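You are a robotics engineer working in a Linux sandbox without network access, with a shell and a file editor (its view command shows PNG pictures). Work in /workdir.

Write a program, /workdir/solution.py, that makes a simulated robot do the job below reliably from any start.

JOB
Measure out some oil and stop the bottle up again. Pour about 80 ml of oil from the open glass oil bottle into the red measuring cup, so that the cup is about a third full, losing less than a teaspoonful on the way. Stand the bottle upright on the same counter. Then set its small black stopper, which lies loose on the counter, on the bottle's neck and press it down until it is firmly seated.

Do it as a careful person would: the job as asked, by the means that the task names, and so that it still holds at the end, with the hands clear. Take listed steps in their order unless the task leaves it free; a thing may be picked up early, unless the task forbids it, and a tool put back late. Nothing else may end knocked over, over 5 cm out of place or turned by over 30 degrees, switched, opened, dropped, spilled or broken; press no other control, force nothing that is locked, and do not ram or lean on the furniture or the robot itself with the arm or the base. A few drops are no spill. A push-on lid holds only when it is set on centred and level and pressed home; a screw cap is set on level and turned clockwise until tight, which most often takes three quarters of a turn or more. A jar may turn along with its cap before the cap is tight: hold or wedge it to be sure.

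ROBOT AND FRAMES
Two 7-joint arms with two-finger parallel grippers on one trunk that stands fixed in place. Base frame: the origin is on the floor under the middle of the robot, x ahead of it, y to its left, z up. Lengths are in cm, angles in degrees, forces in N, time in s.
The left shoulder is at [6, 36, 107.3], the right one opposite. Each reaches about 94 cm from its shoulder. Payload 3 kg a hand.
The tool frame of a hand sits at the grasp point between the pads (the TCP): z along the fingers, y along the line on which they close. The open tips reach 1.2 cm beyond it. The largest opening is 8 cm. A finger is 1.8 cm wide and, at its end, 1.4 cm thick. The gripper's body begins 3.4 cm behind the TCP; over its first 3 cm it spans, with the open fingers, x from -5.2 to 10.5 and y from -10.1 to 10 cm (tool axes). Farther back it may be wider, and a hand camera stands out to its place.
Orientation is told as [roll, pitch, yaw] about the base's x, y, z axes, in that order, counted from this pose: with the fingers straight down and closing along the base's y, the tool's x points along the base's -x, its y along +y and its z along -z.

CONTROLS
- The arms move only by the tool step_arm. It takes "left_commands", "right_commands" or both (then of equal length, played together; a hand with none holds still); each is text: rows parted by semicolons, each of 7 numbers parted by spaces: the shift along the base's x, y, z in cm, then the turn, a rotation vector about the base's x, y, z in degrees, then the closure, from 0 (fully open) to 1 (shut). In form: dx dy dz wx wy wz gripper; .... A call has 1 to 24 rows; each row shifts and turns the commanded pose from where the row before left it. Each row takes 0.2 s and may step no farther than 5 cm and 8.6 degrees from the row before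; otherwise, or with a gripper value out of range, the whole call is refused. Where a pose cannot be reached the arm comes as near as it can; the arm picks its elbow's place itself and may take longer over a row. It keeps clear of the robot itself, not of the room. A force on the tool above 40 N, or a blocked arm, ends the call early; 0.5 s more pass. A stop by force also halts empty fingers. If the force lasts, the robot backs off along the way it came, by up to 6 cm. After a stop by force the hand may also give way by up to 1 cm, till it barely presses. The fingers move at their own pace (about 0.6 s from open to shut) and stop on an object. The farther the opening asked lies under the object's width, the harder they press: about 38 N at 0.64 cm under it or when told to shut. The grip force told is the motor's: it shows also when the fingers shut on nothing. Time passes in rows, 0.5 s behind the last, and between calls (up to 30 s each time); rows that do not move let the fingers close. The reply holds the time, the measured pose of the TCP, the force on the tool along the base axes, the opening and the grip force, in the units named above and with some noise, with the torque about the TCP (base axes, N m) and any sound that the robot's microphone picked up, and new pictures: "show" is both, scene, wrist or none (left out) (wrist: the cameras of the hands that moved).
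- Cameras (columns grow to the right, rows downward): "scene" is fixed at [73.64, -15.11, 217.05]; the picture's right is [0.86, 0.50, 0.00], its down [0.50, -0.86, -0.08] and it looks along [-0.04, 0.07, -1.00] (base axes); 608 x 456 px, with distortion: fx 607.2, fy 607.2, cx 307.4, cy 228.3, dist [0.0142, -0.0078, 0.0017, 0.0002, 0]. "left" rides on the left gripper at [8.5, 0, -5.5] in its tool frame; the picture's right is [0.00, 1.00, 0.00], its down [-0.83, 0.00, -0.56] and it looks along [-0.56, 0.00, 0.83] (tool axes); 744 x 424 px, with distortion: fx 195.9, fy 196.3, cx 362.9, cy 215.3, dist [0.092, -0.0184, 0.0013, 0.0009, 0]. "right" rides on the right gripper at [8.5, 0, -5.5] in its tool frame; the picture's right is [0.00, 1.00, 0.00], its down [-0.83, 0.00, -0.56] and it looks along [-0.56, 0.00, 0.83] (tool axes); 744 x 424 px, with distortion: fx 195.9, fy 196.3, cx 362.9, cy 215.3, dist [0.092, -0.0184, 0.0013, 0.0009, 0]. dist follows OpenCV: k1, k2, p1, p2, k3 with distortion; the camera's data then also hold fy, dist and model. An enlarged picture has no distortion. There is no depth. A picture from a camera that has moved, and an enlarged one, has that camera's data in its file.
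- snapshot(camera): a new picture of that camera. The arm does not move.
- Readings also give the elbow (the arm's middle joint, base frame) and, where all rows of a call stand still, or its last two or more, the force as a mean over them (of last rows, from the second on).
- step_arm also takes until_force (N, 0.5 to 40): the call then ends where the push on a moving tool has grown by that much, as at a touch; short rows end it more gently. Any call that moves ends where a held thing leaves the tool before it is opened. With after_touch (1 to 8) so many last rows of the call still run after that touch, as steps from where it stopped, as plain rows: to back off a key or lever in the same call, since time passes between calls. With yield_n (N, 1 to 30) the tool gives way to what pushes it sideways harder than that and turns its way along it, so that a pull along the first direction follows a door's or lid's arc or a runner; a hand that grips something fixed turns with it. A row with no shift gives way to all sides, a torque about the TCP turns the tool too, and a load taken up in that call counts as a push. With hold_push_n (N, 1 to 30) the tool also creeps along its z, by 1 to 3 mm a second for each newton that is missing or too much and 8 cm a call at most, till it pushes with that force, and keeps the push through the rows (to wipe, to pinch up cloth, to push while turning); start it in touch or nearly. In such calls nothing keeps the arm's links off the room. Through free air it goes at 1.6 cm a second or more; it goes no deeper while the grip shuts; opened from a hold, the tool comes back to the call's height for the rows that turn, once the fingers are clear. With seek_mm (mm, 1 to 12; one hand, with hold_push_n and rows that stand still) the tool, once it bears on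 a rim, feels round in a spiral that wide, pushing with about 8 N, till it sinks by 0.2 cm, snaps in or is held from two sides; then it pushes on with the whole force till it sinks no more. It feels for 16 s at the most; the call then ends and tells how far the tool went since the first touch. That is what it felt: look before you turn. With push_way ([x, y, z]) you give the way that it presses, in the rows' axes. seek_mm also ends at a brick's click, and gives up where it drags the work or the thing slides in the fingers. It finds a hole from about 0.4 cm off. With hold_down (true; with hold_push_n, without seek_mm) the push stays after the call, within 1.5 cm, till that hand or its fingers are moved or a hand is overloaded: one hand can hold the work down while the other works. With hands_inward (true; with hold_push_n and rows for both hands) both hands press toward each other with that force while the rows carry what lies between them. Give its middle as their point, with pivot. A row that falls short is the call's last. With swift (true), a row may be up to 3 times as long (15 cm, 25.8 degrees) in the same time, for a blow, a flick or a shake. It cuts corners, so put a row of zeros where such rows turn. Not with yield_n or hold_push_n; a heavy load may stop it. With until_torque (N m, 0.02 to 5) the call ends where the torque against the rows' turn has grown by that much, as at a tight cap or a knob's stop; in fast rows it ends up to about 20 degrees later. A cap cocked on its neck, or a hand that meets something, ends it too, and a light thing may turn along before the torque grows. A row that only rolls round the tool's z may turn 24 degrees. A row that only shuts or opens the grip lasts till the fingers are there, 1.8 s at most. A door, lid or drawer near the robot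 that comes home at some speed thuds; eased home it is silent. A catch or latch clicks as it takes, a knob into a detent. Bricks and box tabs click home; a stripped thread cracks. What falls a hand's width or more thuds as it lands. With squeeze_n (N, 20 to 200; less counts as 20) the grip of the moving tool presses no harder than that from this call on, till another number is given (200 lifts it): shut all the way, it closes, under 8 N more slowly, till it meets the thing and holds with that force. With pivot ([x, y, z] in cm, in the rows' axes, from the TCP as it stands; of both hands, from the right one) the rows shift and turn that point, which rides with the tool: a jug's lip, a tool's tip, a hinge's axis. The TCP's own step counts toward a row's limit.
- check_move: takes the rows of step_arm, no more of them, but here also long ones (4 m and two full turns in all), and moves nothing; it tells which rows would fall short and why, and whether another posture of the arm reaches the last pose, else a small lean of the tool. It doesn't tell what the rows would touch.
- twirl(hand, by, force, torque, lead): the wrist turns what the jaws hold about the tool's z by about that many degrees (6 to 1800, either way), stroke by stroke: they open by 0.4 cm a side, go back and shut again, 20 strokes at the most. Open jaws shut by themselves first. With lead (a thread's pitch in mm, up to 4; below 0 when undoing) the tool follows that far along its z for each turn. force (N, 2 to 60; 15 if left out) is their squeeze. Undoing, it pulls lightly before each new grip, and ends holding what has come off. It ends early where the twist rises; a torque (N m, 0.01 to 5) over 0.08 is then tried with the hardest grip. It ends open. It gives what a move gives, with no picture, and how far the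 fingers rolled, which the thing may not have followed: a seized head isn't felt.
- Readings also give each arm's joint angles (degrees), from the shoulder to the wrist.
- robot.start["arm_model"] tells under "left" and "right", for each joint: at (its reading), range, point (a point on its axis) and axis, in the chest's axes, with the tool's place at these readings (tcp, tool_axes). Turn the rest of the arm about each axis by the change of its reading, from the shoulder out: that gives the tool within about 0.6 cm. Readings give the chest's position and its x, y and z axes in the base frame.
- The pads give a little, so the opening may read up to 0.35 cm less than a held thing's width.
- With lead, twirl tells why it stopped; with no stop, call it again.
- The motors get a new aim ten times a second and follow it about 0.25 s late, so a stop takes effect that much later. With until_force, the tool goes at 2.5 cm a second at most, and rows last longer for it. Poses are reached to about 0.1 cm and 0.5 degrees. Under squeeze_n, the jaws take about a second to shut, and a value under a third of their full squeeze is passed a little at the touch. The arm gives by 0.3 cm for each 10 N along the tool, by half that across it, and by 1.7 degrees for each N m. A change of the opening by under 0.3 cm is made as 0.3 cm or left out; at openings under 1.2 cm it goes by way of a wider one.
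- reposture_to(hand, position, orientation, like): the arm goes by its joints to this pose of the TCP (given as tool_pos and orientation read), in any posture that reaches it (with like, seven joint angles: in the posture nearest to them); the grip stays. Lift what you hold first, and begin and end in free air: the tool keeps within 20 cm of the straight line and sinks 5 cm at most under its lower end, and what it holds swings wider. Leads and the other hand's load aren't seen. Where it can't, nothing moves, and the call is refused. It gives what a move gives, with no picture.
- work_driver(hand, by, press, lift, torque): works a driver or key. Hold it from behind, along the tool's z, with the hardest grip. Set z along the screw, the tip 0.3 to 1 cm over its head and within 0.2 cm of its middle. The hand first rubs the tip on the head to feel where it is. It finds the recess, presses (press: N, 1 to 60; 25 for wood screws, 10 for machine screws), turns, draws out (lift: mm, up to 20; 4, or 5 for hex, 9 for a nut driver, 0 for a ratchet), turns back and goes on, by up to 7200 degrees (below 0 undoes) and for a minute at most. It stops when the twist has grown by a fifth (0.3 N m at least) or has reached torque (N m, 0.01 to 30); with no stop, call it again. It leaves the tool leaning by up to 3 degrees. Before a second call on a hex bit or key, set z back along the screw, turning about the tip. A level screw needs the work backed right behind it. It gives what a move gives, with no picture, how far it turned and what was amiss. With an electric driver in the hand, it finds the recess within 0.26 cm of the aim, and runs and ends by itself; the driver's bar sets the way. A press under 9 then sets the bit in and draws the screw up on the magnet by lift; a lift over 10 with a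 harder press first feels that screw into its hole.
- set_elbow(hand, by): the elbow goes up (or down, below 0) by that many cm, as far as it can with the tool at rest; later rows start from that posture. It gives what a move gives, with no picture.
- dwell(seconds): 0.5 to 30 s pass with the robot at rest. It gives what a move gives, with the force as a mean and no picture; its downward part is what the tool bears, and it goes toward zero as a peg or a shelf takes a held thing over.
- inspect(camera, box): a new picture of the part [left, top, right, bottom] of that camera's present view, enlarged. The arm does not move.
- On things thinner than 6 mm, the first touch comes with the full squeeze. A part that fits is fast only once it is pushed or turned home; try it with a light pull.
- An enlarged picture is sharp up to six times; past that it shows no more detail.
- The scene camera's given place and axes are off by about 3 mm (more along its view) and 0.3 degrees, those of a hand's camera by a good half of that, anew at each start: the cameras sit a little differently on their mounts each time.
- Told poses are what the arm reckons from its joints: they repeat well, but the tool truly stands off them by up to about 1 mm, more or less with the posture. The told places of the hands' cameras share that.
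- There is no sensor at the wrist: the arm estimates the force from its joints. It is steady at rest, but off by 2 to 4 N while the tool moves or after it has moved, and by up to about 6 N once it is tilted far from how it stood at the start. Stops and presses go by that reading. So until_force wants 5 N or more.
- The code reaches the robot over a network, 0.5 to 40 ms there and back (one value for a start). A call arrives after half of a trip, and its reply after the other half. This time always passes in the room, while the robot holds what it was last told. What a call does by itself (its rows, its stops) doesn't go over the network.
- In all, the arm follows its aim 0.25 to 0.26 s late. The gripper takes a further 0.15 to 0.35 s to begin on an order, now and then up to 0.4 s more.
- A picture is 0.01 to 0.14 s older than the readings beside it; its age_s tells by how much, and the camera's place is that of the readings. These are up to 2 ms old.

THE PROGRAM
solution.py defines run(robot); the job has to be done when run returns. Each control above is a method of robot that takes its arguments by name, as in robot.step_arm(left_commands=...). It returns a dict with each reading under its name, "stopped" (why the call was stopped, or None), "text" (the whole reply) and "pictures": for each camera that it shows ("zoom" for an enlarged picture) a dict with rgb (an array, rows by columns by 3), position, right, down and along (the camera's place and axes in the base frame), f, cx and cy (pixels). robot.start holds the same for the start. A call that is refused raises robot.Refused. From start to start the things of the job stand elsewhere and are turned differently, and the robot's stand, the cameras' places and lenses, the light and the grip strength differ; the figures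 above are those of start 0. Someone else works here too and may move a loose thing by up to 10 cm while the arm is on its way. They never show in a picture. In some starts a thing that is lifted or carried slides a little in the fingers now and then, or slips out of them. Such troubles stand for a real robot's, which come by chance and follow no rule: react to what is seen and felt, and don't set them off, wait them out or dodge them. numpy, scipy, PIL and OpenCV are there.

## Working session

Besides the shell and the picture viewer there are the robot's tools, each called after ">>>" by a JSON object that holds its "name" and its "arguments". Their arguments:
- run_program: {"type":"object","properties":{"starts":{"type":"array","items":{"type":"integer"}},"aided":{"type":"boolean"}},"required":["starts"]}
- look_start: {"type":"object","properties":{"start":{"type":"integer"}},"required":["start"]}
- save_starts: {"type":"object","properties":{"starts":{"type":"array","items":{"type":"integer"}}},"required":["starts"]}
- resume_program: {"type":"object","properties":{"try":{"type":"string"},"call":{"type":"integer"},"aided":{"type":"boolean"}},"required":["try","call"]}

Start 0 reads:
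clock: 0.0
left_tool_pos: [62.41, 16.79, 123.8]
left_orientation: [0.0, 0.0, 0.0]
left_force: [0.0, 0.0, 0.0]
left_ft_torque: [0.0, 0.0, 0.0]
left_opening: 8.0
left_gripper_force: 0.0
left_joint angles: [13.5, 7.1, 5.8, 85.0, -0.7, 87.9, 19.3]
left_elbow: [17.5, 32.4, 137.6]
right_tool_pos: [44.66, -18.93, 133.41]
right_orientation: [0.0, -0.1, 0.0]
right_force: [0.0, 0.0, 0.0]
right_ft_torque: [0.0, 0.0, 0.0]
right_opening: 8.0
right_gripper_force: 0.1
right_joint angles: [12.2, -20.5, 8.7, 100.9, 3.1, 99.3, 20.9]
right_elbow: [2.41, -35.51, 139.78]
chest position: [0.0, -0.02, 107.29]
chest axes: [[1.0, 0.0, 0.0], [0.0, 1.0, 0.0], [0.0, 0.0, 1.0]]
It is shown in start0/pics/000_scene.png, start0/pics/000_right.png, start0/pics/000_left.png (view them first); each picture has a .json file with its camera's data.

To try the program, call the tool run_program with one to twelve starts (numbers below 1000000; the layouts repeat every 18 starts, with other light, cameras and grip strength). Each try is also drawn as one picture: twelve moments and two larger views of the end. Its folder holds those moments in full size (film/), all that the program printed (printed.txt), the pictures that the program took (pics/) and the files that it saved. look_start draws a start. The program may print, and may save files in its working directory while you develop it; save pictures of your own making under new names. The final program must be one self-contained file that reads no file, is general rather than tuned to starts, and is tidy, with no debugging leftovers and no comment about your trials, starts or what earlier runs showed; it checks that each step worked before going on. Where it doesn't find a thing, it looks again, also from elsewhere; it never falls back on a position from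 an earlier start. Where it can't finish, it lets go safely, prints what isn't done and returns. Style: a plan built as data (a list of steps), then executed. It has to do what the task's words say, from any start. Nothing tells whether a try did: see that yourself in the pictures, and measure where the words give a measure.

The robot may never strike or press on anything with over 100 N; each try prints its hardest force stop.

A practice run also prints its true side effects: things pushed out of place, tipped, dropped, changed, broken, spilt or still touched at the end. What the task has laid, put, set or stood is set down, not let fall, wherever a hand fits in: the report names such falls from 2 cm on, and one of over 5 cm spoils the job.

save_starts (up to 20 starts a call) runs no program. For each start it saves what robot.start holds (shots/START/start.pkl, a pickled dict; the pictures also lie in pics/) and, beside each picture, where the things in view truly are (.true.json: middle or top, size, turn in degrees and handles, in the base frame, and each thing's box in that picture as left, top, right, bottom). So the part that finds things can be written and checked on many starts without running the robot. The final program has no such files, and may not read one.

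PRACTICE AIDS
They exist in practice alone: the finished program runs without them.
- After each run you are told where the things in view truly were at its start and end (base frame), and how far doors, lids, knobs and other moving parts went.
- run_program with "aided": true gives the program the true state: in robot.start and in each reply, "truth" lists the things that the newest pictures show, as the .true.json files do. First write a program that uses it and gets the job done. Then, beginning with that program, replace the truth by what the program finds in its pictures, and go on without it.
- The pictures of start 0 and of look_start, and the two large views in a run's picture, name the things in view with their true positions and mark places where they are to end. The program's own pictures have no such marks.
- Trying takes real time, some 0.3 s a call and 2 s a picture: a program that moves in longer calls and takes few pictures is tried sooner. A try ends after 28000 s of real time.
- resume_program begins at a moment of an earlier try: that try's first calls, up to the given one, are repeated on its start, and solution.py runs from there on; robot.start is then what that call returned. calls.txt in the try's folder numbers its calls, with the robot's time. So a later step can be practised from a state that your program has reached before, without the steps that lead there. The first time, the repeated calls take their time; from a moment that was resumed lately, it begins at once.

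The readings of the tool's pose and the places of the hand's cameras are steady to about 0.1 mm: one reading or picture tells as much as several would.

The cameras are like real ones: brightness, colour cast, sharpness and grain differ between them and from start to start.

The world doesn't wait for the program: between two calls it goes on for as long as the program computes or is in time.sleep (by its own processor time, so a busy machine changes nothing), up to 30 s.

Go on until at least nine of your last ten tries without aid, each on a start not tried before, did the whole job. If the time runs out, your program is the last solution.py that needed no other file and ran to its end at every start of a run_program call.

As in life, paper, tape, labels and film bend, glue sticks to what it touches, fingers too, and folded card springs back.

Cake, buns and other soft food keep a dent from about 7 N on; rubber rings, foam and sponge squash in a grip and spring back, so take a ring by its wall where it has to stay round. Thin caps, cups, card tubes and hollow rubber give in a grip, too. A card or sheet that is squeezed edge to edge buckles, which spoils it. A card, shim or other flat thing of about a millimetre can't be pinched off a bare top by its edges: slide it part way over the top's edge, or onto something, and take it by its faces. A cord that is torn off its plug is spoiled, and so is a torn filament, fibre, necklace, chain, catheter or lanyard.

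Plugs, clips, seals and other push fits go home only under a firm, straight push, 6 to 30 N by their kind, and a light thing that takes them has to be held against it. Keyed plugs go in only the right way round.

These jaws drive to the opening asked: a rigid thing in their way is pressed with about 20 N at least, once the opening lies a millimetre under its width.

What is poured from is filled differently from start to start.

```bash
cd /workdir; ls -laR . | head -50; cat start0/pics/*.json; nproc; python3 -V
```

```text
.:
total 16
drwxr-xr-x  4 agent agent 4096 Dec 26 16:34 .
drwxr-xr-x 22 root  root  4096 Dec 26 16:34 ..
drwxr-xr-x  2 agent agent 4096 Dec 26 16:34 pics
drwxr-xr-x  3 agent agent 4096 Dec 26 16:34 start0

./pics:
total 8
drwxr-xr-x 2 agent agent 4096 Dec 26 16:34 .
drwxr-xr-x 4 agent agent 4096 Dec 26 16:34 ..

./start0:
total 12
drwxr-xr-x 3 agent agent 4096 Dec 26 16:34 .
drwxr-xr-x 4 agent agent 4096 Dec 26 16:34 ..
drwxr-xr-x 2 agent agent 4096 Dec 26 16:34 pics

./start0/pics:
total 1208
drwxr-xr-x 2 agent agent   4096 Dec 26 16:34 .
drwxr-xr-x 3 agent agent   4096 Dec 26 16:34 ..
-rw-r--r-- 1 agent agent    272 Jan  1  1970 000_left.json
-rw-r--r-- 1 agent agent 383907 Jan  1  1970 000_left.png
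-rw-r--r-- 1 agent agent    268 Jan  1  1970 000_right.json
-rw-r--r-- 1 agent agent 388667 Jan  1  1970 000_right.png
-rw-r--r-- 1 agent agent    273 Jan  1  1970 000_scene.json
-rw-r--r-- 1 agent agent 438680 Jan  1  1970 000_scene.png
{"position": [53.91, 16.74, 129.36], "right": [0.0023, 1.0, -0.0005], "down": [0.8262, -0.0016, 0.5635], "along": [0.5635, -0.0017, -0.8262], "f": 195.9, "cx": 362.9, "cy": 215.3, "fy": 196.3, "dist": [0.092, -0.0184, 0.0013, 0.0009, 0], "model": "radial", "age_s": 0.046}{"position": [36.14, -18.93, 138.83], "right": [0.0021, 1.0, -0.0], "down": [0.8257, -0.0017, 0.564], "along": [0.564, -0.0011, -0.8258], "f": 195.9, "cx": 362.9, "cy": 215.3, "fy": 196.3, "dist": [0.092, -0.0184, 0.0013, 0.0009, 0], "model": "radial", "age_s": 0.024}{"position": [73.64, -15.11, 217.05], "right": [0.864, 0.5035, 0.0], "down": [0.5019, -0.8612, -0.0807], "along": [-0.0406, 0.0697, -0.9967], "f": 607.2, "cx": 307.4, "cy": 228.3, "fy": 607.2, "dist": [0.0142, -0.0078, 0.0017, 0.0002, 0], "model": "radial", "age_s": 0.023}2
Python 3.13.15
```

View /workdir/start0/pics/000_scene.png

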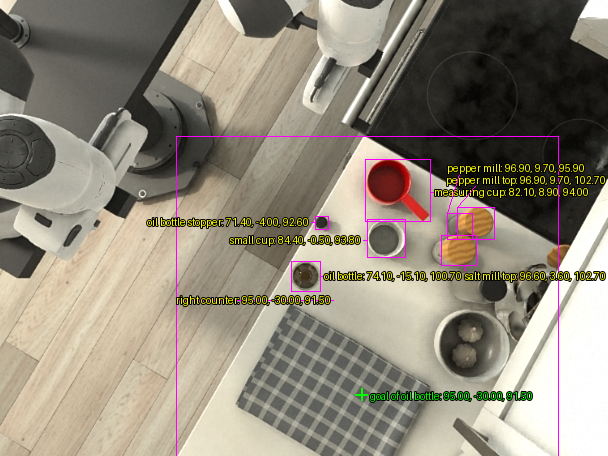

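View /workdir/start0/pics/000_right.png

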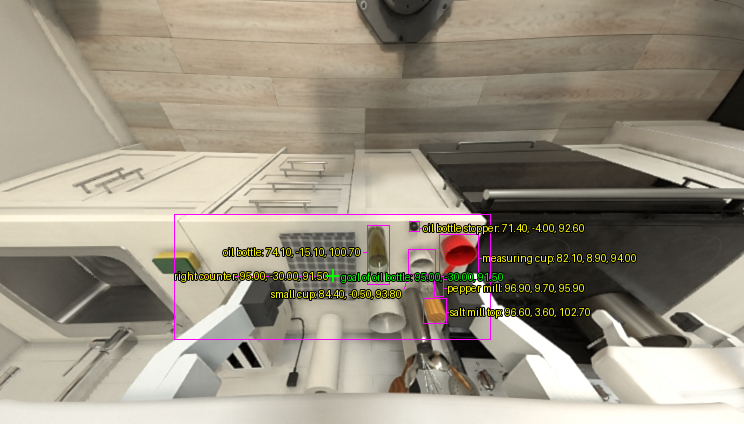

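View /workdir/start0/pics/000_left.png

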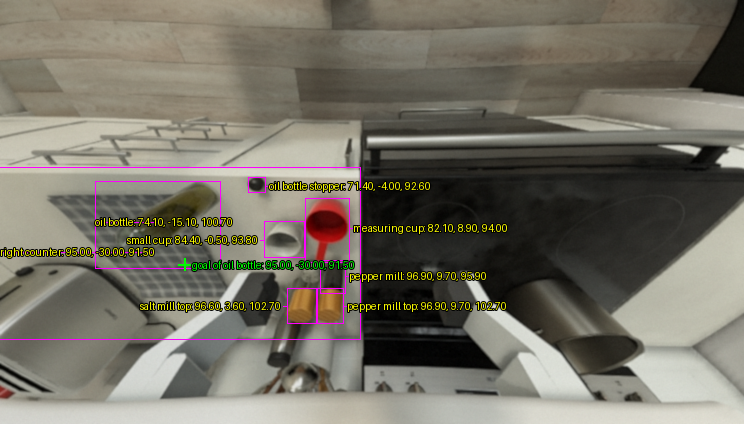

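>>> {"name": "save_starts", "arguments": {"starts": [0,1,2,3,4,5,6,7,8,9,10,11,12,13,14,15,16,17]}}

```text
shots/0: start.pkl, pics/000_scene.true.json, pics/000_right.true.json, pics/000_left.true.json
shots/1: start.pkl, pics/000_scene.true.json, pics/000_right.true.json, pics/000_left.true.json
shots/2: start.pkl, pics/000_scene.true.json, pics/000_right.true.json, pics/000_left.true.json
shots/3: start.pkl, pics/000_scene.true.json, pics/000_right.true.json, pics/000_left.true.json
shots/4: start.pkl, pics/000_scene.true.json, pics/000_right.true.json, pics/000_left.true.json
shots/5: start.pkl, pics/000_scene.true.json, pics/000_right.true.json, pics/000_left.true.json
shots/6: start.pkl, pics/000_scene.true.json, pics/000_right.true.json, pics/000_left.true.json
shots/7: start.pkl, pics/000_scene.true.json, pics/000_right.true.json, pics/000_left.true.json
shots/8: start.pkl, pics/000_scene.true.json, pics/000_right.true.json, pics/000_left.true.json
shots/9: start.pkl, pics/000_scene.true.json, pics/000_right.true.json, pics/000_left.true.json
shots/10: start.pkl, pics/000_scene.true.json, pics/000_right.true.json, pics/000_left.true.json
shots/11: start.pkl, pics/000_scene.true.json, pics/000_right.true.json, pics/000_left.true.json
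shots/12: start.pkl, pics/000_scene.true.json, pics/000_right.true.json, pics/000_left.true.json
shots/13: start.pkl, pics/000_scene.true.json, pics/000_right.true.json, pics/000_left.true.json
shots/14: start.pkl, pics/000_scene.true.json, pics/000_right.true.json, pics/000_left.true.json
shots/15: start.pkl, pics/000_scene.true.json, pics/000_right.true.json, pics/000_left.true.json
shots/16: start.pkl, pics/000_scene.true.json, pics/000_right.true.json, pics/000_left.true.json
shots/17: start.pkl, pics/000_scene.true.json, pics/000_right.true.json, pics/000_left.true.json
```

```bash
cd /workdir; ls shots/0 shots/0/pics; cat shots/0/pics/000_scene.true.json; python3 -c "
import pickle
s=pickle.load(open('shots/0/start.pkl','rb'))
for k,v in s.items():
    if k=='pictures':
        for c,p in v.items(): print(c,{a:(b if a!='rgb' else b.shape) for a,b in p.items()})
    else: print(k,':',v)
"; pip list 2>/dev/null
```

```text
shots/0:
pics
start.pkl

shots/0/pics:
000_left.json
000_left.png
000_left.true.json
000_right.json
000_right.png
000_right.true.json
000_scene.json
000_scene.png
000_scene.true.json
{"time_s": 0.0, "things": [{"name": "oil bottle", "centre": [74.1, -15.1, 100.7], "size": [5.4, 5.4, 18.5], "yaw": 68.0, "tilt": 0, "foot_top_z": [91.5, 110.0], "box": [291, 261, 320, 291]}, {"name": "measuring cup", "centre": [82.1, 8.9, 94.0], "size": [9.0, 14.9, 5.0], "yaw": -105.0, "tilt": 0, "foot_top_z": [91.5, 96.5], "box": [365, 159, 430, 221]}, {"name": "right counter", "top": [95.0, -30.0, 91.5], "size": [74.0, 44.0], "yaw": -90.0, "box": [176, 136, 558, 460]}, {"name": "oil bottle stopper", "centre": [71.4, -4.0, 92.6], "size": [2.6, 2.6, 2.2], "yaw": -90.0, "tilt": 0, "foot_top_z": [91.5, 93.7], "box": [315, 216, 328, 229]}, {"name": "pepper mill top", "centre":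 [96.9, 9.7, 102.7], "moves": "turns", "axis": [0.0, 0.0, 1.0], "pivot": [96.9, 9.7, 101.4], "now": -0.0, "shut_open": [0.0, 360.0], "box": [457, 207, 494, 239]}, {"name": "small cup", "centre": [84.4, -0.5, 93.8], "size": [7.6, 7.4, 4.5], "yaw": -90.0, "tilt": 0, "foot_top_z": [91.5, 96.0], "box": [367, 219, 405, 257]}, {"name": "salt mill top", "centre": [96.6, 3.6, 102.7], "moves": "turns", "axis": [0.0, 0.0, 1.0], "pivot": [96.6, 3.6, 101.4], "now": -0.0, "shut_open": [0.0, 360.0], "box": [441, 235, 476, 265]}, {"name": "pepper mill", "centre": [96.9, 9.7, 95.9], "size": [5.4, 5.4, 8.8], "yaw": -90.0, "tilt": 0, "foot_top_z": [91.5, 100.3], "box": [447, 213, 472, 239]}]}stopped : None
text : clock: 0.0
left_tool_pos: [62.41, 16.79, 123.8]
left_orientation: [0.0, 0.0, 0.0]
left_force: [0.0, 0.0, 0.0]
left_ft_torque: [0.0, 0.0, 0.0]
left_opening: 8.0
left_gripper_force: 0.0
left_joint angles: [13.5, 7.1, 5.8, 85.0, -0.7, 87.9, 19.3]
left_elbow: [17.5, 32.4, 137.6]
right_tool_pos: [44.66, -18.93, 133.41]
right_orientation: [0.0, -0.1, 0.0]
right_force: [0.0, 0.0, 0.0]
right_ft_torque: [0.0, 0.0, 0.0]
right_opening: 8.0
right_gripper_force: 0.1
right_joint angles: [12.2, -20.5, 8.7, 100.9, 3.1, 99.3, 20.9]
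right_elbow: [2.41, -35.51, 139.78]
chest position: [0.0, -0.02, 107.29]
chest axes: [[1.0, 0.0, 0.0], [0.0, 1.0, 0.0], [0.0, 0.0, 1.0]]
clock : 0.0
left_tool_pos : [62.41, 16.79, 123.8]
left_orientation : [0.0, 0.0, 0.0]
left_force : [0.0, 0.0, 0.0]
left_ft_torque : [0.0, 0.0, 0.0]
left_opening : 8.0
left_gripper_force : 0.0
left_joint angles : [13.5, 7.1, 5.8, 85.0, -0.7, 87.9, 19.3]
left_elbow : [17.5, 32.4, 137.6]
right_tool_pos : [44.66, -18.93, 133.41]
right_orientation : [0.0, -0.1, 0.0]
right_force : [0.0, 0.0, 0.0]
right_ft_torque : [0.0, 0.0, 0.0]
right_opening : 8.0
right_gripper_force : 0.1
right_joint angles : [12.2, -20.5, 8.7, 100.9, 3.1, 99.3, 20.9]
right_elbow : [2.41, -35.51, 139.78]
chest position : [0.0, -0.02, 107.29]
chest axes : [[1.0, 0.0, 0.0], [0.0, 1.0, 0.0], [0.0, 0.0, 1.0]]
scene {'position': array([ 73.64, -15.11, 217.05]), 'right': array([0.864 , 0.5035, 0.    ]), 'down': array([ 0.5019, -0.8612, -0.0807]), 'along': array([-0.0406,  0.0697, -0.9967]), 'f': 607.2, 'cx': 307.4, 'cy': 228.3, 'fy': 607.2, 'dist': array([ 0.0142, -0.0078,  0.0017,  0.0002,  0.    ]), 'model': 'radial', 'age_s': 0.023, 'rgb': (456, 608, 3)}
right {'position': array([ 36.14, -18.93, 138.83]), 'right': array([ 0.0021,  1.    , -0.    ]), 'down': array([ 0.8257, -0.0017,  0.564 ]), 'along': array([ 0.564 , -0.0011, -0.8258]), 'f': 195.9, 'cx': 362.9, 'cy': 215.3, 'fy': 196.3, 'dist': array([ 0.092 , -0.0184,  0.0013,  0.0009,  0.    ]), 'model': 'radial', 'age_s': 0.024, 'rgb': (424, 744, 3)}
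left {'position': array([ 53.91,  16.74, 129.36]), 'right': array([ 2.3e-03,  1.0e+00, -5.0e-04]), 'down': array([ 0.8262, -0.0016,  0.5635]), 'along': array([ 0.5635, -0.0017, -0.8262]), 'f': 195.9, 'cx': 362.9, 'cy': 215.3, 'fy': 196.3, 'dist': array([ 0.092 , -0.0184,  0.0013,  0.0009,  0.    ]), 'model': 'radial', 'age_s': 0.046, 'rgb': (424, 744, 3)}
arm_model : {'left': {'at': [13.48, 7.14, 5.84, 84.99, -0.72, 87.87, 19.28], 'range': [[-164.0, 164.0], [-99.0, 99.0], [-164.0, 164.0], [6.0, 174.0], [-164.0, 164.0], [-33.0, 179.0], [-209.0, 119.0]], 'point': [[6.0, 36.0, 0.0], [6.0, 36.0, 0.0], [9.82, 35.08, 31.35], [17.54, 32.37, 30.33], [54.08, 19.68, 37.17], [54.08, 19.68, 37.17], [62.39, 16.77, 26.48]], 'axis': [[0.0, 0.0, -1.0], [0.2331, 0.9725, 0.0], [-0.1209, 0.029, -0.9922], [0.3301, 0.9439, -0.0127], [-0.9431, 0.3304, 0.0366], [0.3306, 0.9438, -0.0001], [-0.0005, 0.0003, 1.0]], 'slides': [False, False, False, False, False, False, False], 'tcp': [62.4, 16.77, 16.48], 'tool_axes': [[-1.0, 0.0005, -0.0005], [0.0005, 1.0, -0.0003], [0.0005, -0.0003, -1.0]]}, 'right': {'at': [12.22, -20.46, 8.69, 100.92, 3.05, 99.25, 20.86], 'range': [[-164.0, 164.0], [-99.0, 99.0], [-164.0, 164.0], [6.0, 174.0], [-164.0, 164.0], [-33.0, 179.0], [-209.0, 119.0]], 'point': [[6.0, -36.0, 0.0], [6.0, -36.0, 0.0], [-4.8, -38.34, 29.61], [2.41, -35.5, 32.46], [36.42, -22.07, 46.8], [36.42, -22.07, 46.8], [44.65, -18.94, 36.11]], 'axis': [[0.0, 0.0, 1.0], [-0.2116, 0.9774, 0.0], [-0.3417, -0.074, 0.9369], [-0.3474, 0.9362, -0.0528], [0.9222, 0.3514, 0.1618], [-0.356, 0.9345, -0.0002], [0.001, 0.0001, -1.0]], 'slides': [False, False, False, False, False, False, False], 'tcp': [44.66, -18.94, 26.11], 'tool_axes': [[-1.0, 0.0001, -0.001], [0.0001, 1.0, 0.0001], [0.001, 0.0001, -1.0]]}}
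```

```bash
cd /workdir; cat > show.py <<'E'
import pickle,json,numpy as np,cv2
ims=[]
for i in range(18):
    s=pickle.load(open(f'shots/{i}/start.pkl','rb'))
    th={}
    for c in ['left','right','scene']:
        for t in json.load(open(f'shots/{i}/pics/000_{c}.true.json'))['things']: th[t['name']]=t
    print('==',i,'L',s['left_tool_pos'],s['left_orientation'],'R',s['right_tool_pos'],s['right_orientation'],'chest',s['chest position'],'cam',s['pictures']['scene']['position'], s['pictures']['scene']['f'])
    for n,t in th.items():
        if 'top' in n and 'mill' in n: continue
        print('   ',n,t.get('centre',t.get('top')),t.get('size'),t.get('yaw'),t.get('tilt'))
    im=s['pictures']['scene']['rgb'][:,:,::-1].copy()
    cv2.putText(im,str(i),(10,30),0,1,(0,255,255),2)
    ims.append(im)
for k in range(3):
    cv2.imwrite(f'pics/m{k}.png',np.vstack([np.hstack(ims[k*6+j*3:k*6+j*3+3]) for j in range(2)]))
E
python3 show.py
```

```text
== 0 L [62.41, 16.79, 123.8] [0.0, 0.0, 0.0] R [44.66, -18.93, 133.41] [0.0, -0.1, 0.0] chest [0.0, -0.02, 107.29] cam [ 73.64 -15.11 217.05] 607.2
    oil bottle [74.1, -15.1, 100.7] [5.4, 5.4, 18.5] 68.0 0
    measuring cup [82.1, 8.9, 94.0] [9.0, 14.9, 5.0] -105.0 0
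    right counter [95.0, -30.0, 91.5] [74.0, 44.0] -90.0 None
    oil bottle stopper [71.4, -4.0, 92.6] [2.6, 2.6, 2.2] -90.0 0
    small cup [84.4, -0.5, 93.8] [7.6, 7.4, 4.5] -90.0 0
    pepper mill [96.9, 9.7, 95.9] [5.4, 5.4, 8.8] -90.0 0
== 1 L [50.16, 13.5, 133.03] [0.0, 0.0, -0.1] R [60.97, -28.59, 130.71] [0.0, 0.1, 0.0] chest [-0.01, 0.01, 107.31] cam [ 79.16 -12.46 216.5 ] 607.2
    oil bottle [78.1, -16.3, 100.7] [5.4, 5.4, 18.5] -131.0 0
    measuring cup [76.9, 3.9, 94.0] [9.0, 14.9, 5.0] -105.0 0
    right counter [90.0, -35.0, 91.5] [74.0, 44.0] -90.0 None
    oil bottle stopper [66.2, -9.0, 92.6] [2.6, 2.6, 2.2] -90.0 0
== 2 L [45.71, 16.28, 130.15] [0.0, 0.0, 0.0] R [56.36, -28.4, 133.65] [0.0, 0.0, 0.0] chest [0.02, -0.0, 107.31] cam [115.69  67.69 136.05] 607.2
    oil bottle [78.5, -14.5, 100.7] [5.4, 5.4, 18.5] -140.0 0
    measuring cup [77.2, 11.5, 94.0] [9.0, 14.9, 5.0] 90.0 0
    right counter [90.0, -30.0, 91.5] [74.0, 44.0] -90.0 None
== 3 L [47.35, 22.67, 126.59] [-0.1, 0.1, 0.0] R [59.46, -19.0, 128.34] [0.0, 0.0, -0.1] chest [0.0, 0.0, 107.3] cam [ 69.54   0.69 214.75] 607.2
    oil bottle [71.7, -7.5, 100.7] [5.4, 5.4, 18.5] 108.0 0
    measuring cup [71.9, 16.1, 94.0] [9.0, 14.9, 5.0] -94.0 0
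    right counter [90.0, -25.0, 91.5] [74.0, 44.0] -90.0 None
    oil bottle stopper [68.1, 1.0, 92.6] [2.6, 2.6, 2.2] -90.0 0
== 4 L [50.4, 20.05, 132.52] [0.0, 0.0, 0.0] R [63.21, -29.88, 127.0] [0.0, 0.0, 0.0] chest [0.01, -0.01, 107.3] cam [ 79.65 -19.34 217.89] 607.2
    oil bottle [85.1, -11.3, 100.7] [5.4, 5.4, 18.5] -132.0 0
    measuring cup [72.6, 8.9, 94.0] [9.0, 14.9, 5.0] -105.0 0
    right counter [85.0, -30.0, 91.5] [74.0, 44.0] -90.0 None
    tea towel [81.0, -32.8, 91.8] None None None
    oil bottle stopper [61.9, -4.0, 92.6] [2.6, 2.6, 2.2] -90.0 0
    toaster cancel button [82.5, -53.0, 95.3] None None None
== 5 L [47.23, 11.02, 133.5] [0.0, 0.0, 0.0] R [47.34, -26.1, 127.97] [0.0, -0.1, 0.0] chest [-0.02, 0.02, 107.3] cam [ 95.37 105.87 133.31] 607.2
    oil bottle [79.8, -18.2, 100.7] [5.4, 5.4, 18.5] 39.0 0
    measuring cup [85.2, 3.9, 94.0] [9.0, 14.9, 5.0] -105.0 0
    right counter [95.0, -35.0, 91.5] [74.0, 44.0] -90.0 None
== 6 L [60.8, 19.35, 127.37] [0.0, 0.0, 0.0] R [47.42, -23.39, 124.89] [0.0, 0.0, -0.1] chest [0.01, 0.0, 107.29] cam [ 88.99  -2.19 214.5 ] 607.2
    oil bottle [93.1, -8.2, 100.7] [5.4, 5.4, 18.5] 122.0 0
    measuring cup [82.9, 13.9, 94.0] [9.0, 14.9, 5.0] -105.0 0
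    right counter [95.0, -25.0, 91.5] [74.0, 44.0] -90.0 None
    oil bottle stopper [72.2, 1.0, 92.6] [2.6, 2.6, 2.2] -90.0 0
    small cup [85.2, 4.5, 93.8] [7.6, 7.4, 4.5] -90.0 0
== 7 L [47.02, 12.06, 128.09] [0.0, 0.0, 0.0] R [44.26, -28.67, 132.78] [0.0, 0.0, 0.0] chest [-0.0, -0.02, 107.31] cam [ 84.54 -13.85 216.4 ] 607.2
    oil bottle [88.5, -16.2, 100.7] [5.4, 5.4, 18.5] -25.0 0
    measuring cup [81.2, 9.7, 94.0] [9.0, 14.9, 5.0] 85.0 0
    right counter [95.0, -30.0, 91.5] [74.0, 44.0] -90.0 None
== 8 L [43.57, 21.37, 131.66] [0.0, 0.1, 0.1] R [50.91, -17.84, 133.44] [0.0, 0.0, 0.0] chest [0.01, -0.0, 107.3] cam [ 73.56  -6.6  215.34] 607.2
    oil bottle [69.6, -11.5, 100.7] [5.4, 5.4, 18.5] -48.0 0
    measuring cup [74.9, 13.9, 94.0] [9.0, 14.9, 5.0] -105.0 0
    right counter [85.0, -25.0, 91.5] [74.0, 44.0] -90.0 None
== 9 L [65.56, 23.53, 123.26] [0.0, 0.0, 0.0] R [48.77, -26.41, 127.65] [0.0, 0.0, 0.0] chest [-0.02, 0.01, 107.31] cam [ 92.15  -5.35 217.25] 607.2
    oil bottle [88.0, -14.5, 100.7] [5.4, 5.4, 18.5] 170.0 0
    measuring cup [74.2, 10.2, 94.0] [9.0, 14.9, 5.0] 94.0 0
    right counter [90.0, -30.0, 91.5] [74.0, 44.0] -90.0 None
    pepper mill [91.9, 9.7, 95.9] [5.4, 5.4, 8.8] -90.0 0
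    small cup [79.4, -0.5, 93.8] [7.6, 7.4, 4.5] -90.0 0
    oil bottle stopper [66.4, -4.0, 92.6] [2.6, 2.6, 2.2] -90.0 0
    salt mill [91.6, 3.6, 95.9] [5.4, 5.4, 8.8] -90.0 0
    canister lid [98.7, -0.4, 110.1] [4.7, 4.7, 1.2] -90.0 0
== 10 L [46.8, 12.71, 131.6] [0.0, 0.0, 0.0] R [48.64, -28.8, 133.43] [0.0, 0.0, 0.0] chest [-0.01, -0.01, 107.29] cam [ 70.32  -9.87 215.51] 587.3
    oil bottle [73.1, -12.5, 100.7] [5.4, 5.4, 18.5] 18.0 0
    measuring cup [74.3, 11.1, 94.0] [9.0, 14.9, 5.0] -100.0 0
    right counter [90.0, -30.0, 91.5] [74.0, 44.0] -90.0 None
== 11 L [46.56, 13.55, 133.57] [0.0, 0.0, -0.1] R [57.09, -28.19, 129.01] [0.0, 0.0, 0.0] chest [-0.02, 0.0, 107.31] cam [ 74.88 -14.6  215.73] 603.2
    oil bottle [78.4, -17.2, 100.7] [5.4, 5.4, 18.5] 67.0 0
    measuring cup [72.9, 8.9, 94.0] [9.0, 14.9, 5.0] -105.0 0
    right counter [85.0, -30.0, 91.5] [74.0, 44.0] -90.0 None
    oil bottle stopper [62.2, -4.0, 92.6] [2.6, 2.6, 2.2] -90.0 0
    tea towel [81.0, -32.8, 91.8] None None None
== 12 L [50.42, 18.52, 129.39] [0.0, 0.0, 0.3] R [58.83, -35.11, 125.92] [0.1, 0.0, 0.0] chest [0.0, 0.0, 107.3] cam [ 43.31  66.88 150.26] 607.2
    oil bottle [90.3, -20.9, 100.7] [5.4, 5.4, 18.5] 151.0 0
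    measuring cup [77.5, 3.9, 94.0] [9.0, 14.9, 5.0] -105.0 0
    right counter [90.0, -35.0, 91.5] [74.0, 44.0] -90.0 None
    oil bottle stopper [66.8, -9.0, 92.6] [2.6, 2.6, 2.2] -90.0 0
    tea towel [86.0, -37.8, 91.8] None None None
== 13 L [46.28, 14.58, 131.09] [0.0, 0.0, 0.0] R [53.28, -22.67, 124.22] [0.0, 0.0, 0.0] chest [0.0, -0.0, 107.32] cam [ 79.63  -8.61 213.51] 607.2
    oil bottle [81.1, -14.0, 100.7] [5.4, 5.4, 18.5] -66.0 0
    measuring cup [82.7, 7.8, 94.0] [9.0, 14.9, 5.0] -105.0 0
    right counter [90.0, -30.0, 91.5] [74.0, 44.0] -90.0 None
    oil bottle stopper [72.0, -5.1, 92.6] [2.6, 2.6, 2.2] -90.0 0
== 14 L [55.23, 22.46, 129.03] [0.2, -0.2, 0.0] R [44.19, -29.39, 127.61] [0.2, 0.1, 0.0] chest [-0.01, 0.02, 107.3] cam [ 82.69  81.35 130.63] 607.2
    oil bottle [88.3, -17.6, 100.7] [5.4, 5.4, 18.5] -71.0 0
    measuring cup [73.7, 8.9, 94.0] [9.0, 14.9, 5.0] -105.0 0
    right counter [85.0, -30.0, 91.5] [74.0, 44.0] -90.0 None
== 15 L [53.77, 22.89, 129.18] [0.0, 0.0, 0.0] R [60.67, -34.04, 128.02] [0.0, -0.1, -0.1] chest [0.01, 0.01, 107.29] cam [ 74.96  -8.94 216.66] 594.4
    oil bottle [72.1, -11.1, 100.7] [5.4, 5.4, 18.5] 0.0 0
    measuring cup [85.2, 13.9, 94.0] [9.0, 14.9, 5.0] -105.0 0
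    right counter [95.0, -25.0, 91.5] [74.0, 44.0] -90.0 None
== 16 L [46.53, 13.63, 125.26] [0.0, 0.0, 0.0] R [48.19, -23.6, 123.45] [-0.1, 0.0, 0.0] chest [0.01, 0.02, 107.3] cam [ 63.62 -16.33 216.28] 607.2
    oil bottle [72.1, -17.0, 100.7] [5.4, 5.4, 18.5] -23.0 0
    measuring cup [71.6, 11.0, 94.0] [9.0, 14.9, 5.0] -97.0 0
    right counter [85.0, -30.0, 91.5] [74.0, 44.0] -90.0 None
    oil bottle stopper [61.6, -4.0, 92.6] [2.6, 2.6, 2.2] -90.0 0
    small cup [74.6, -0.5, 93.8] [7.6, 7.4, 4.5] -90.0 0
== 17 L [50.3, 21.91, 132.77] [0.0, -0.1, -0.1] R [56.73, -31.23, 131.77] [0.1, 0.1, 0.1] chest [-0.0, -0.01, 107.29] cam [ 80.29 -22.96 218.82] 605.3
    oil bottle [80.0, -14.0, 100.7] [5.4, 5.4, 18.5] -94.0 0
    measuring cup [71.8, 8.9, 94.0] [9.0, 14.9, 5.0] -105.0 0
    right counter [85.0, -30.0, 91.5] [74.0, 44.0] -90.0 None
```

View /workdir/pics/m0.png

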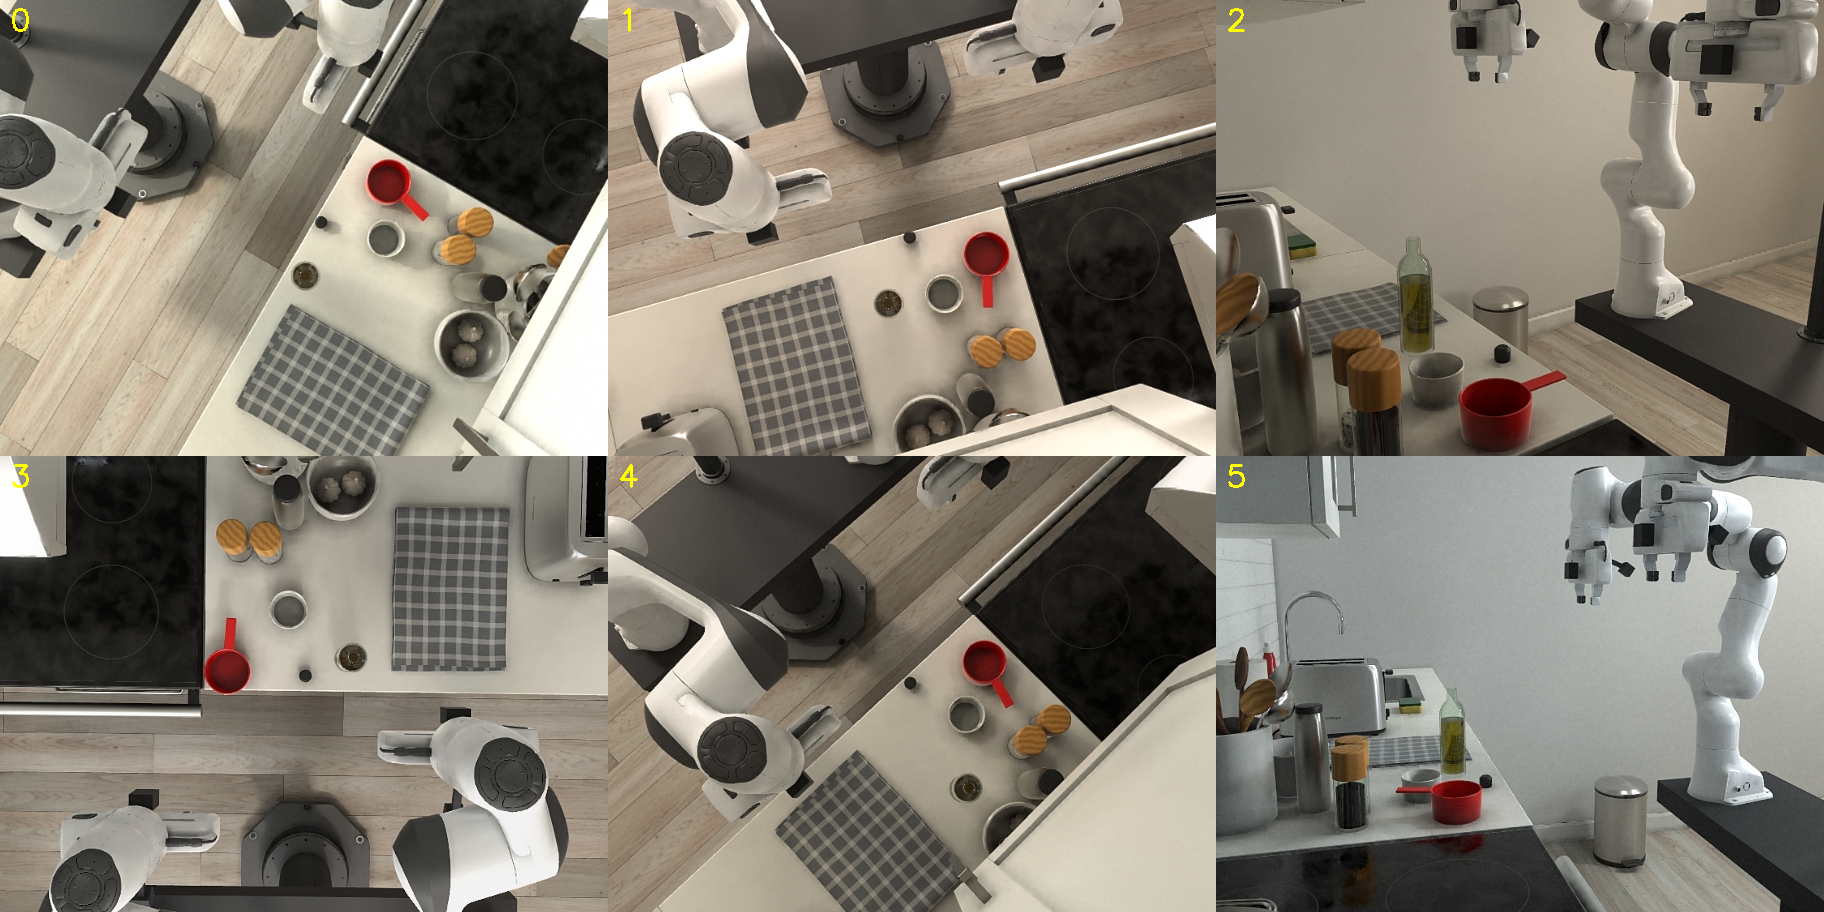

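View /workdir/pics/m1.png

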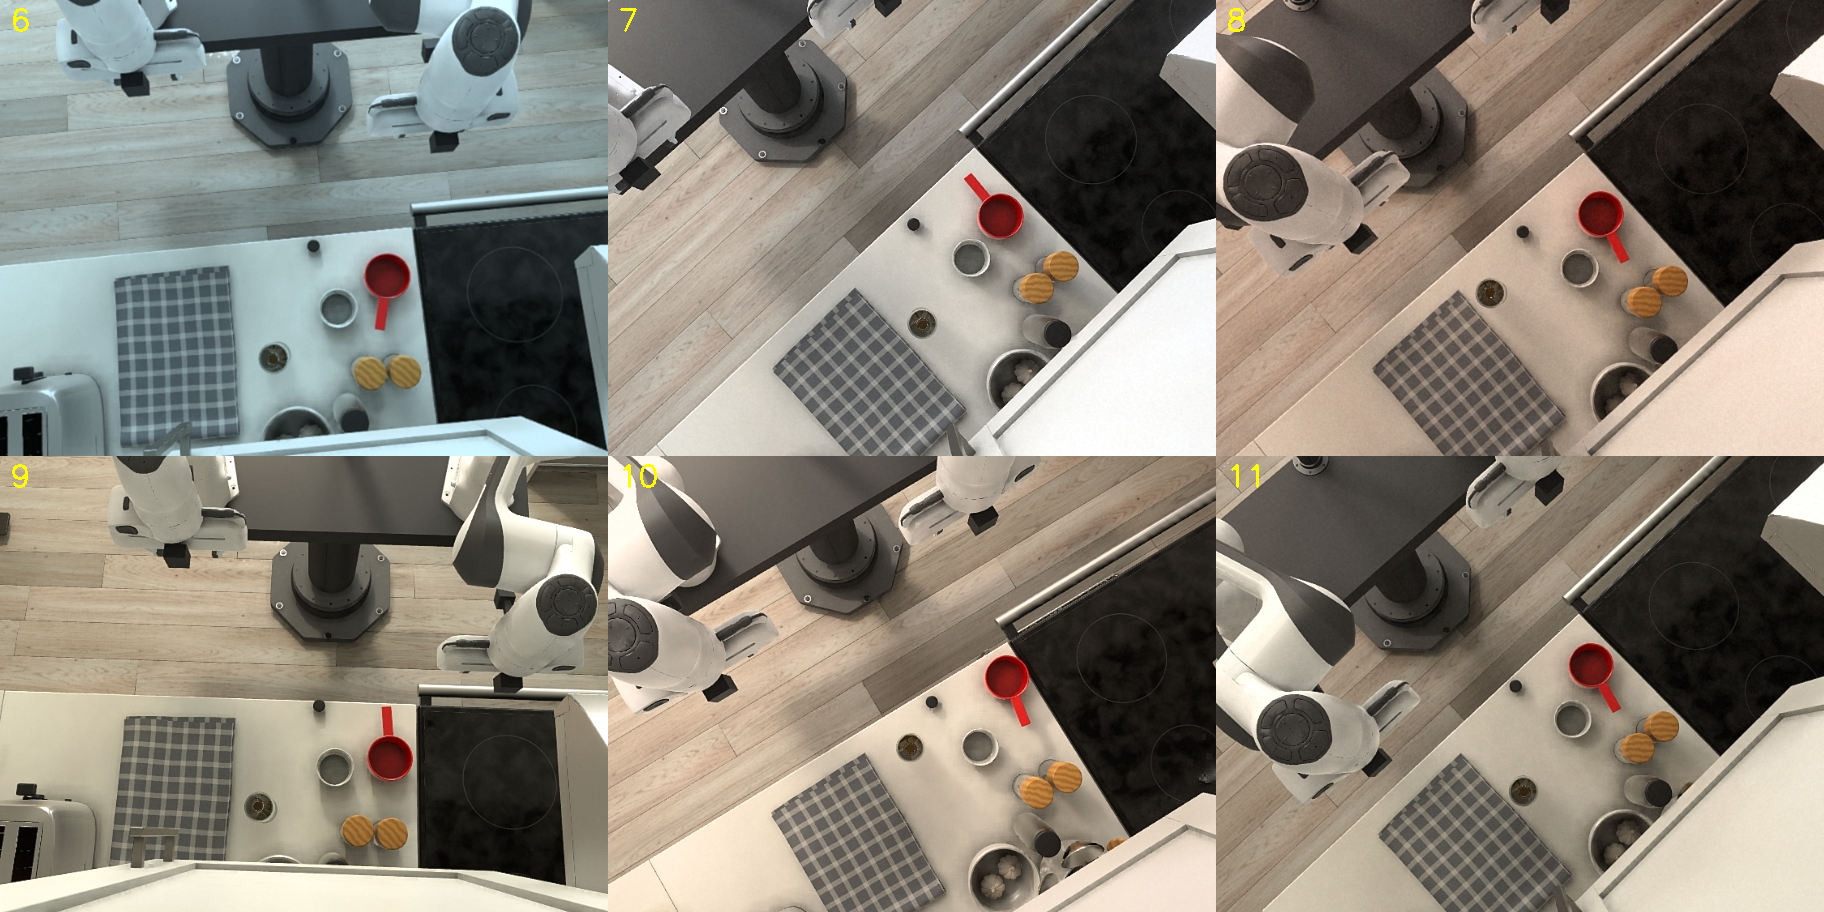

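View /workdir/pics/m2.png

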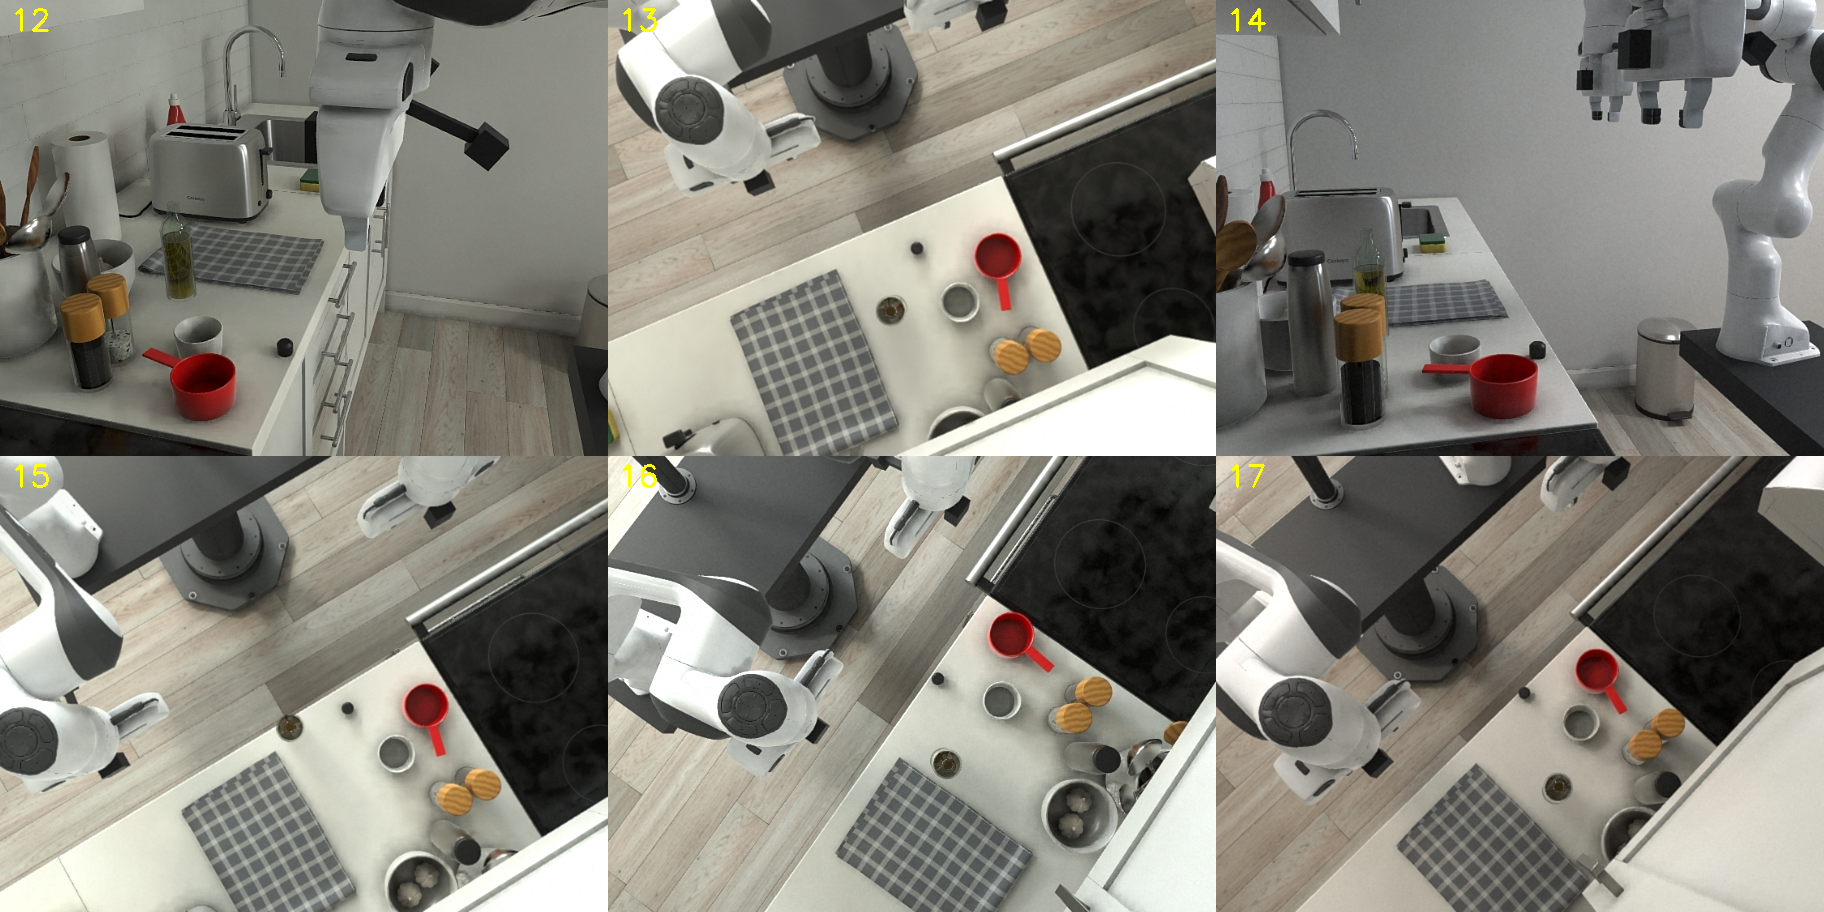

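```bash
cd /workdir; cat > solution.py <<'E'
import numpy as np, os, sys
def proj(p, X):
    d=np.array(X)-p['position']
    return p['cx']+p['f']*d@p['right']/(d@p['along']), p['cy']+p['f']*d@p['down']/(d@p['along'])
def run(robot):
    print(os.getcwd(), os.listdir('.'), [a for a in dir(robot) if not a.startswith('_')])
    print(robot.start.keys())
    tr=robot.start['truth']
    print(tr)
    th={t['name']:t for t in (tr['things'] if isinstance(tr,dict) and 'things' in tr else tr)}
    p=robot.start['pictures']['scene']
    b=th['oil bottle']['centre']; c=th['right counter']['top']
    for X,w in [(b,70),((c[0]-23.5,c[1]+26,92.6),40),(th['measuring cup']['centre'],70)]:
        u,v=proj(p,X)
        r=robot.inspect(camera='scene',box=[int(u-w),int(max(0,v-w)),int(u+w),int(min(456,v+w))])
        z=r['pictures']['zoom']
        print(r['text'],{k:(v if k!='rgb' else v.shape) for k,v in z.items()})
E
```

```text
(no output)
```

>>> {"name": "run_program", "arguments": {"starts": [2], "aided": true}}

```text
start 2: the program ran to its end; ended at 0 s after 3 calls; force stops 0; side effects: none; picture: runs/002_start2/film.png
truly, at the start (base frame, cm): oil bottle middle [78.5, -14.5, 100.7], turned -140.0 degrees; measuring cup middle [77.2, 11.5, 94.0], turned 90.0 degrees; right counter top [90.0, -30.0, 91.5], turned -90.0 degrees
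truly, at the end (base frame, cm): oil bottle middle [78.5, -14.5, 100.7], turned -140.0 degrees; measuring cup middle [77.2, 11.5, 94.0], turned 90.0 degrees; right counter top [90.0, -30.0, 91.5], turned -90.0 degrees
/workdir/runs/002_start2 ['.link', 'solution.py', 'printed.txt', 'pics'] ['Refused', 'start']
dict_keys(['stopped', 'text', 'clock', 'left_tool_pos', 'left_orientation', 'left_force', 'left_ft_torque', 'left_opening', 'left_gripper_force', 'left_joint angles', 'left_elbow', 'right_tool_pos', 'right_orientation', 'right_force', 'right_ft_torque', 'right_opening', 'right_gripper_force', 'right_joint angles', 'right_elbow', 'chest position', 'chest axes', 'truth', 'pictures', 'arm_model'])
[{'name': 'oil bottle', 'centre': [78.5, -14.5, 100.7], 'size': [5.4, 5.4, 18.5], 'yaw': -140.0, 'tilt': 0, 'foot_top_z': [91.5, 110.0]}, {'name': 'measuring cup', 'centre': [77.2, 11.5, 94.0], 'size': [9.0, 14.9, 5.0], 'yaw': 90.0, 'tilt': 0, 'foot_top_z': [91.5, 96.5]}, {'name': 'right counter', 'top': [90.0, -30.0, 91.5], 'size': [74.0, 44.0], 'yaw': -90.0}]
3.25 times; it has an f, cx and cy of its own {'position': array([115.69,  67.69, 136.05]), 'right': array([-0.8178,  0.5756,  0.    ]), 'down': array([ 0.1536,  0.2182, -0.9637]), 'along': array([-0.5547, -0.7881, -0.2668]), 'f': 1973.0, 'cx': 655.7, 'cy': 10.9, 'age_s': 0.091, 'rgb': (454, 608, 3)}
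5.69 times; it has an f, cx and cy of its own {'position': array([115.69,  67.69, 136.05]), 'right': array([-0.8178,  0.5756,  0.    ]), 'down': array([ 0.1536,  0.2182, -0.9637]), 'along': array([-0.5547, -0.7881, -0.2668]), 'f': 3457.7, 'cx': 345.8, 'cy': -447.6, 'age_s': 0.055, 'rgb': (454, 608, 3)}
3.75 times; it has an f, cx and cy of its own {'position': array([115.69,  67.69, 136.05]), 'right': array([-0.8178,  0.5756,  0.    ]), 'down': array([ 0.1536,  0.2182, -0.9637]), 'along': array([-0.5547, -0.7881, -0.2668]), 'f': 2274.3, 'cx': 331.5, 'cy': -395.4, 'age_s': 0.085, 'rgb': (454, 608, 3)}
```

```bash
cd /workdir; ls -R runs/002_start2 | head -40; cat runs/002_start2/calls.txt; cat > mont.py <<'E'
import sys,cv2,numpy as np
out=sys.argv[1]; n=int(sys.argv[2]); sc=float(sys.argv[3]); fs=sys.argv[4:]
ims=[]
for f in fs:
    im=cv2.imread(f)
    im=cv2.resize(im,None,fx=sc,fy=sc,interpolation=cv2.INTER_AREA if sc<1 else cv2.INTER_CUBIC)
    cv2.putText(im,'/'.join(f.replace('/pics','').split('/')[-2:]),(4,14),0,0.45,(0,255,255),1)
    ims.append(im)
h=max(i.shape[0] for i in ims); w=max(i.shape[1] for i in ims)
M=np.zeros((h*((len(ims)+n-1)//n),w*n,3),np.uint8)
for k,i in enumerate(ims): M[k//n*h:k//n*h+i.shape[0],k%n*w:k%n*w+i.shape[1]]=i
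cv2.imwrite(out,M)
E
python3 mont.py pics/a.png 3 1 runs/002_start2/pics/*zoom*.png
```

```text
runs/002_start2:
calls.txt
film
film.png
pics
printed.txt
solution.py

runs/002_start2/film:
00_0s.png
01_0s.png
02_0s.png
03_0s.png
04_0s.png
05_0s.png
06_0s.png
07_0s.png
08_0s.png
09_0s.png
10_0s.png
11_0s.png

runs/002_start2/pics:
000_left.json
000_left.png
000_right.json
000_right.png
000_scene.json
000_scene.png
001_zoom.json
001_zoom.png
002_zoom.json
002_zoom.png
003_zoom.json
003_zoom.png
1 0.1 s inspect
2 0.1 s inspect
3 0.1 s inspect
```

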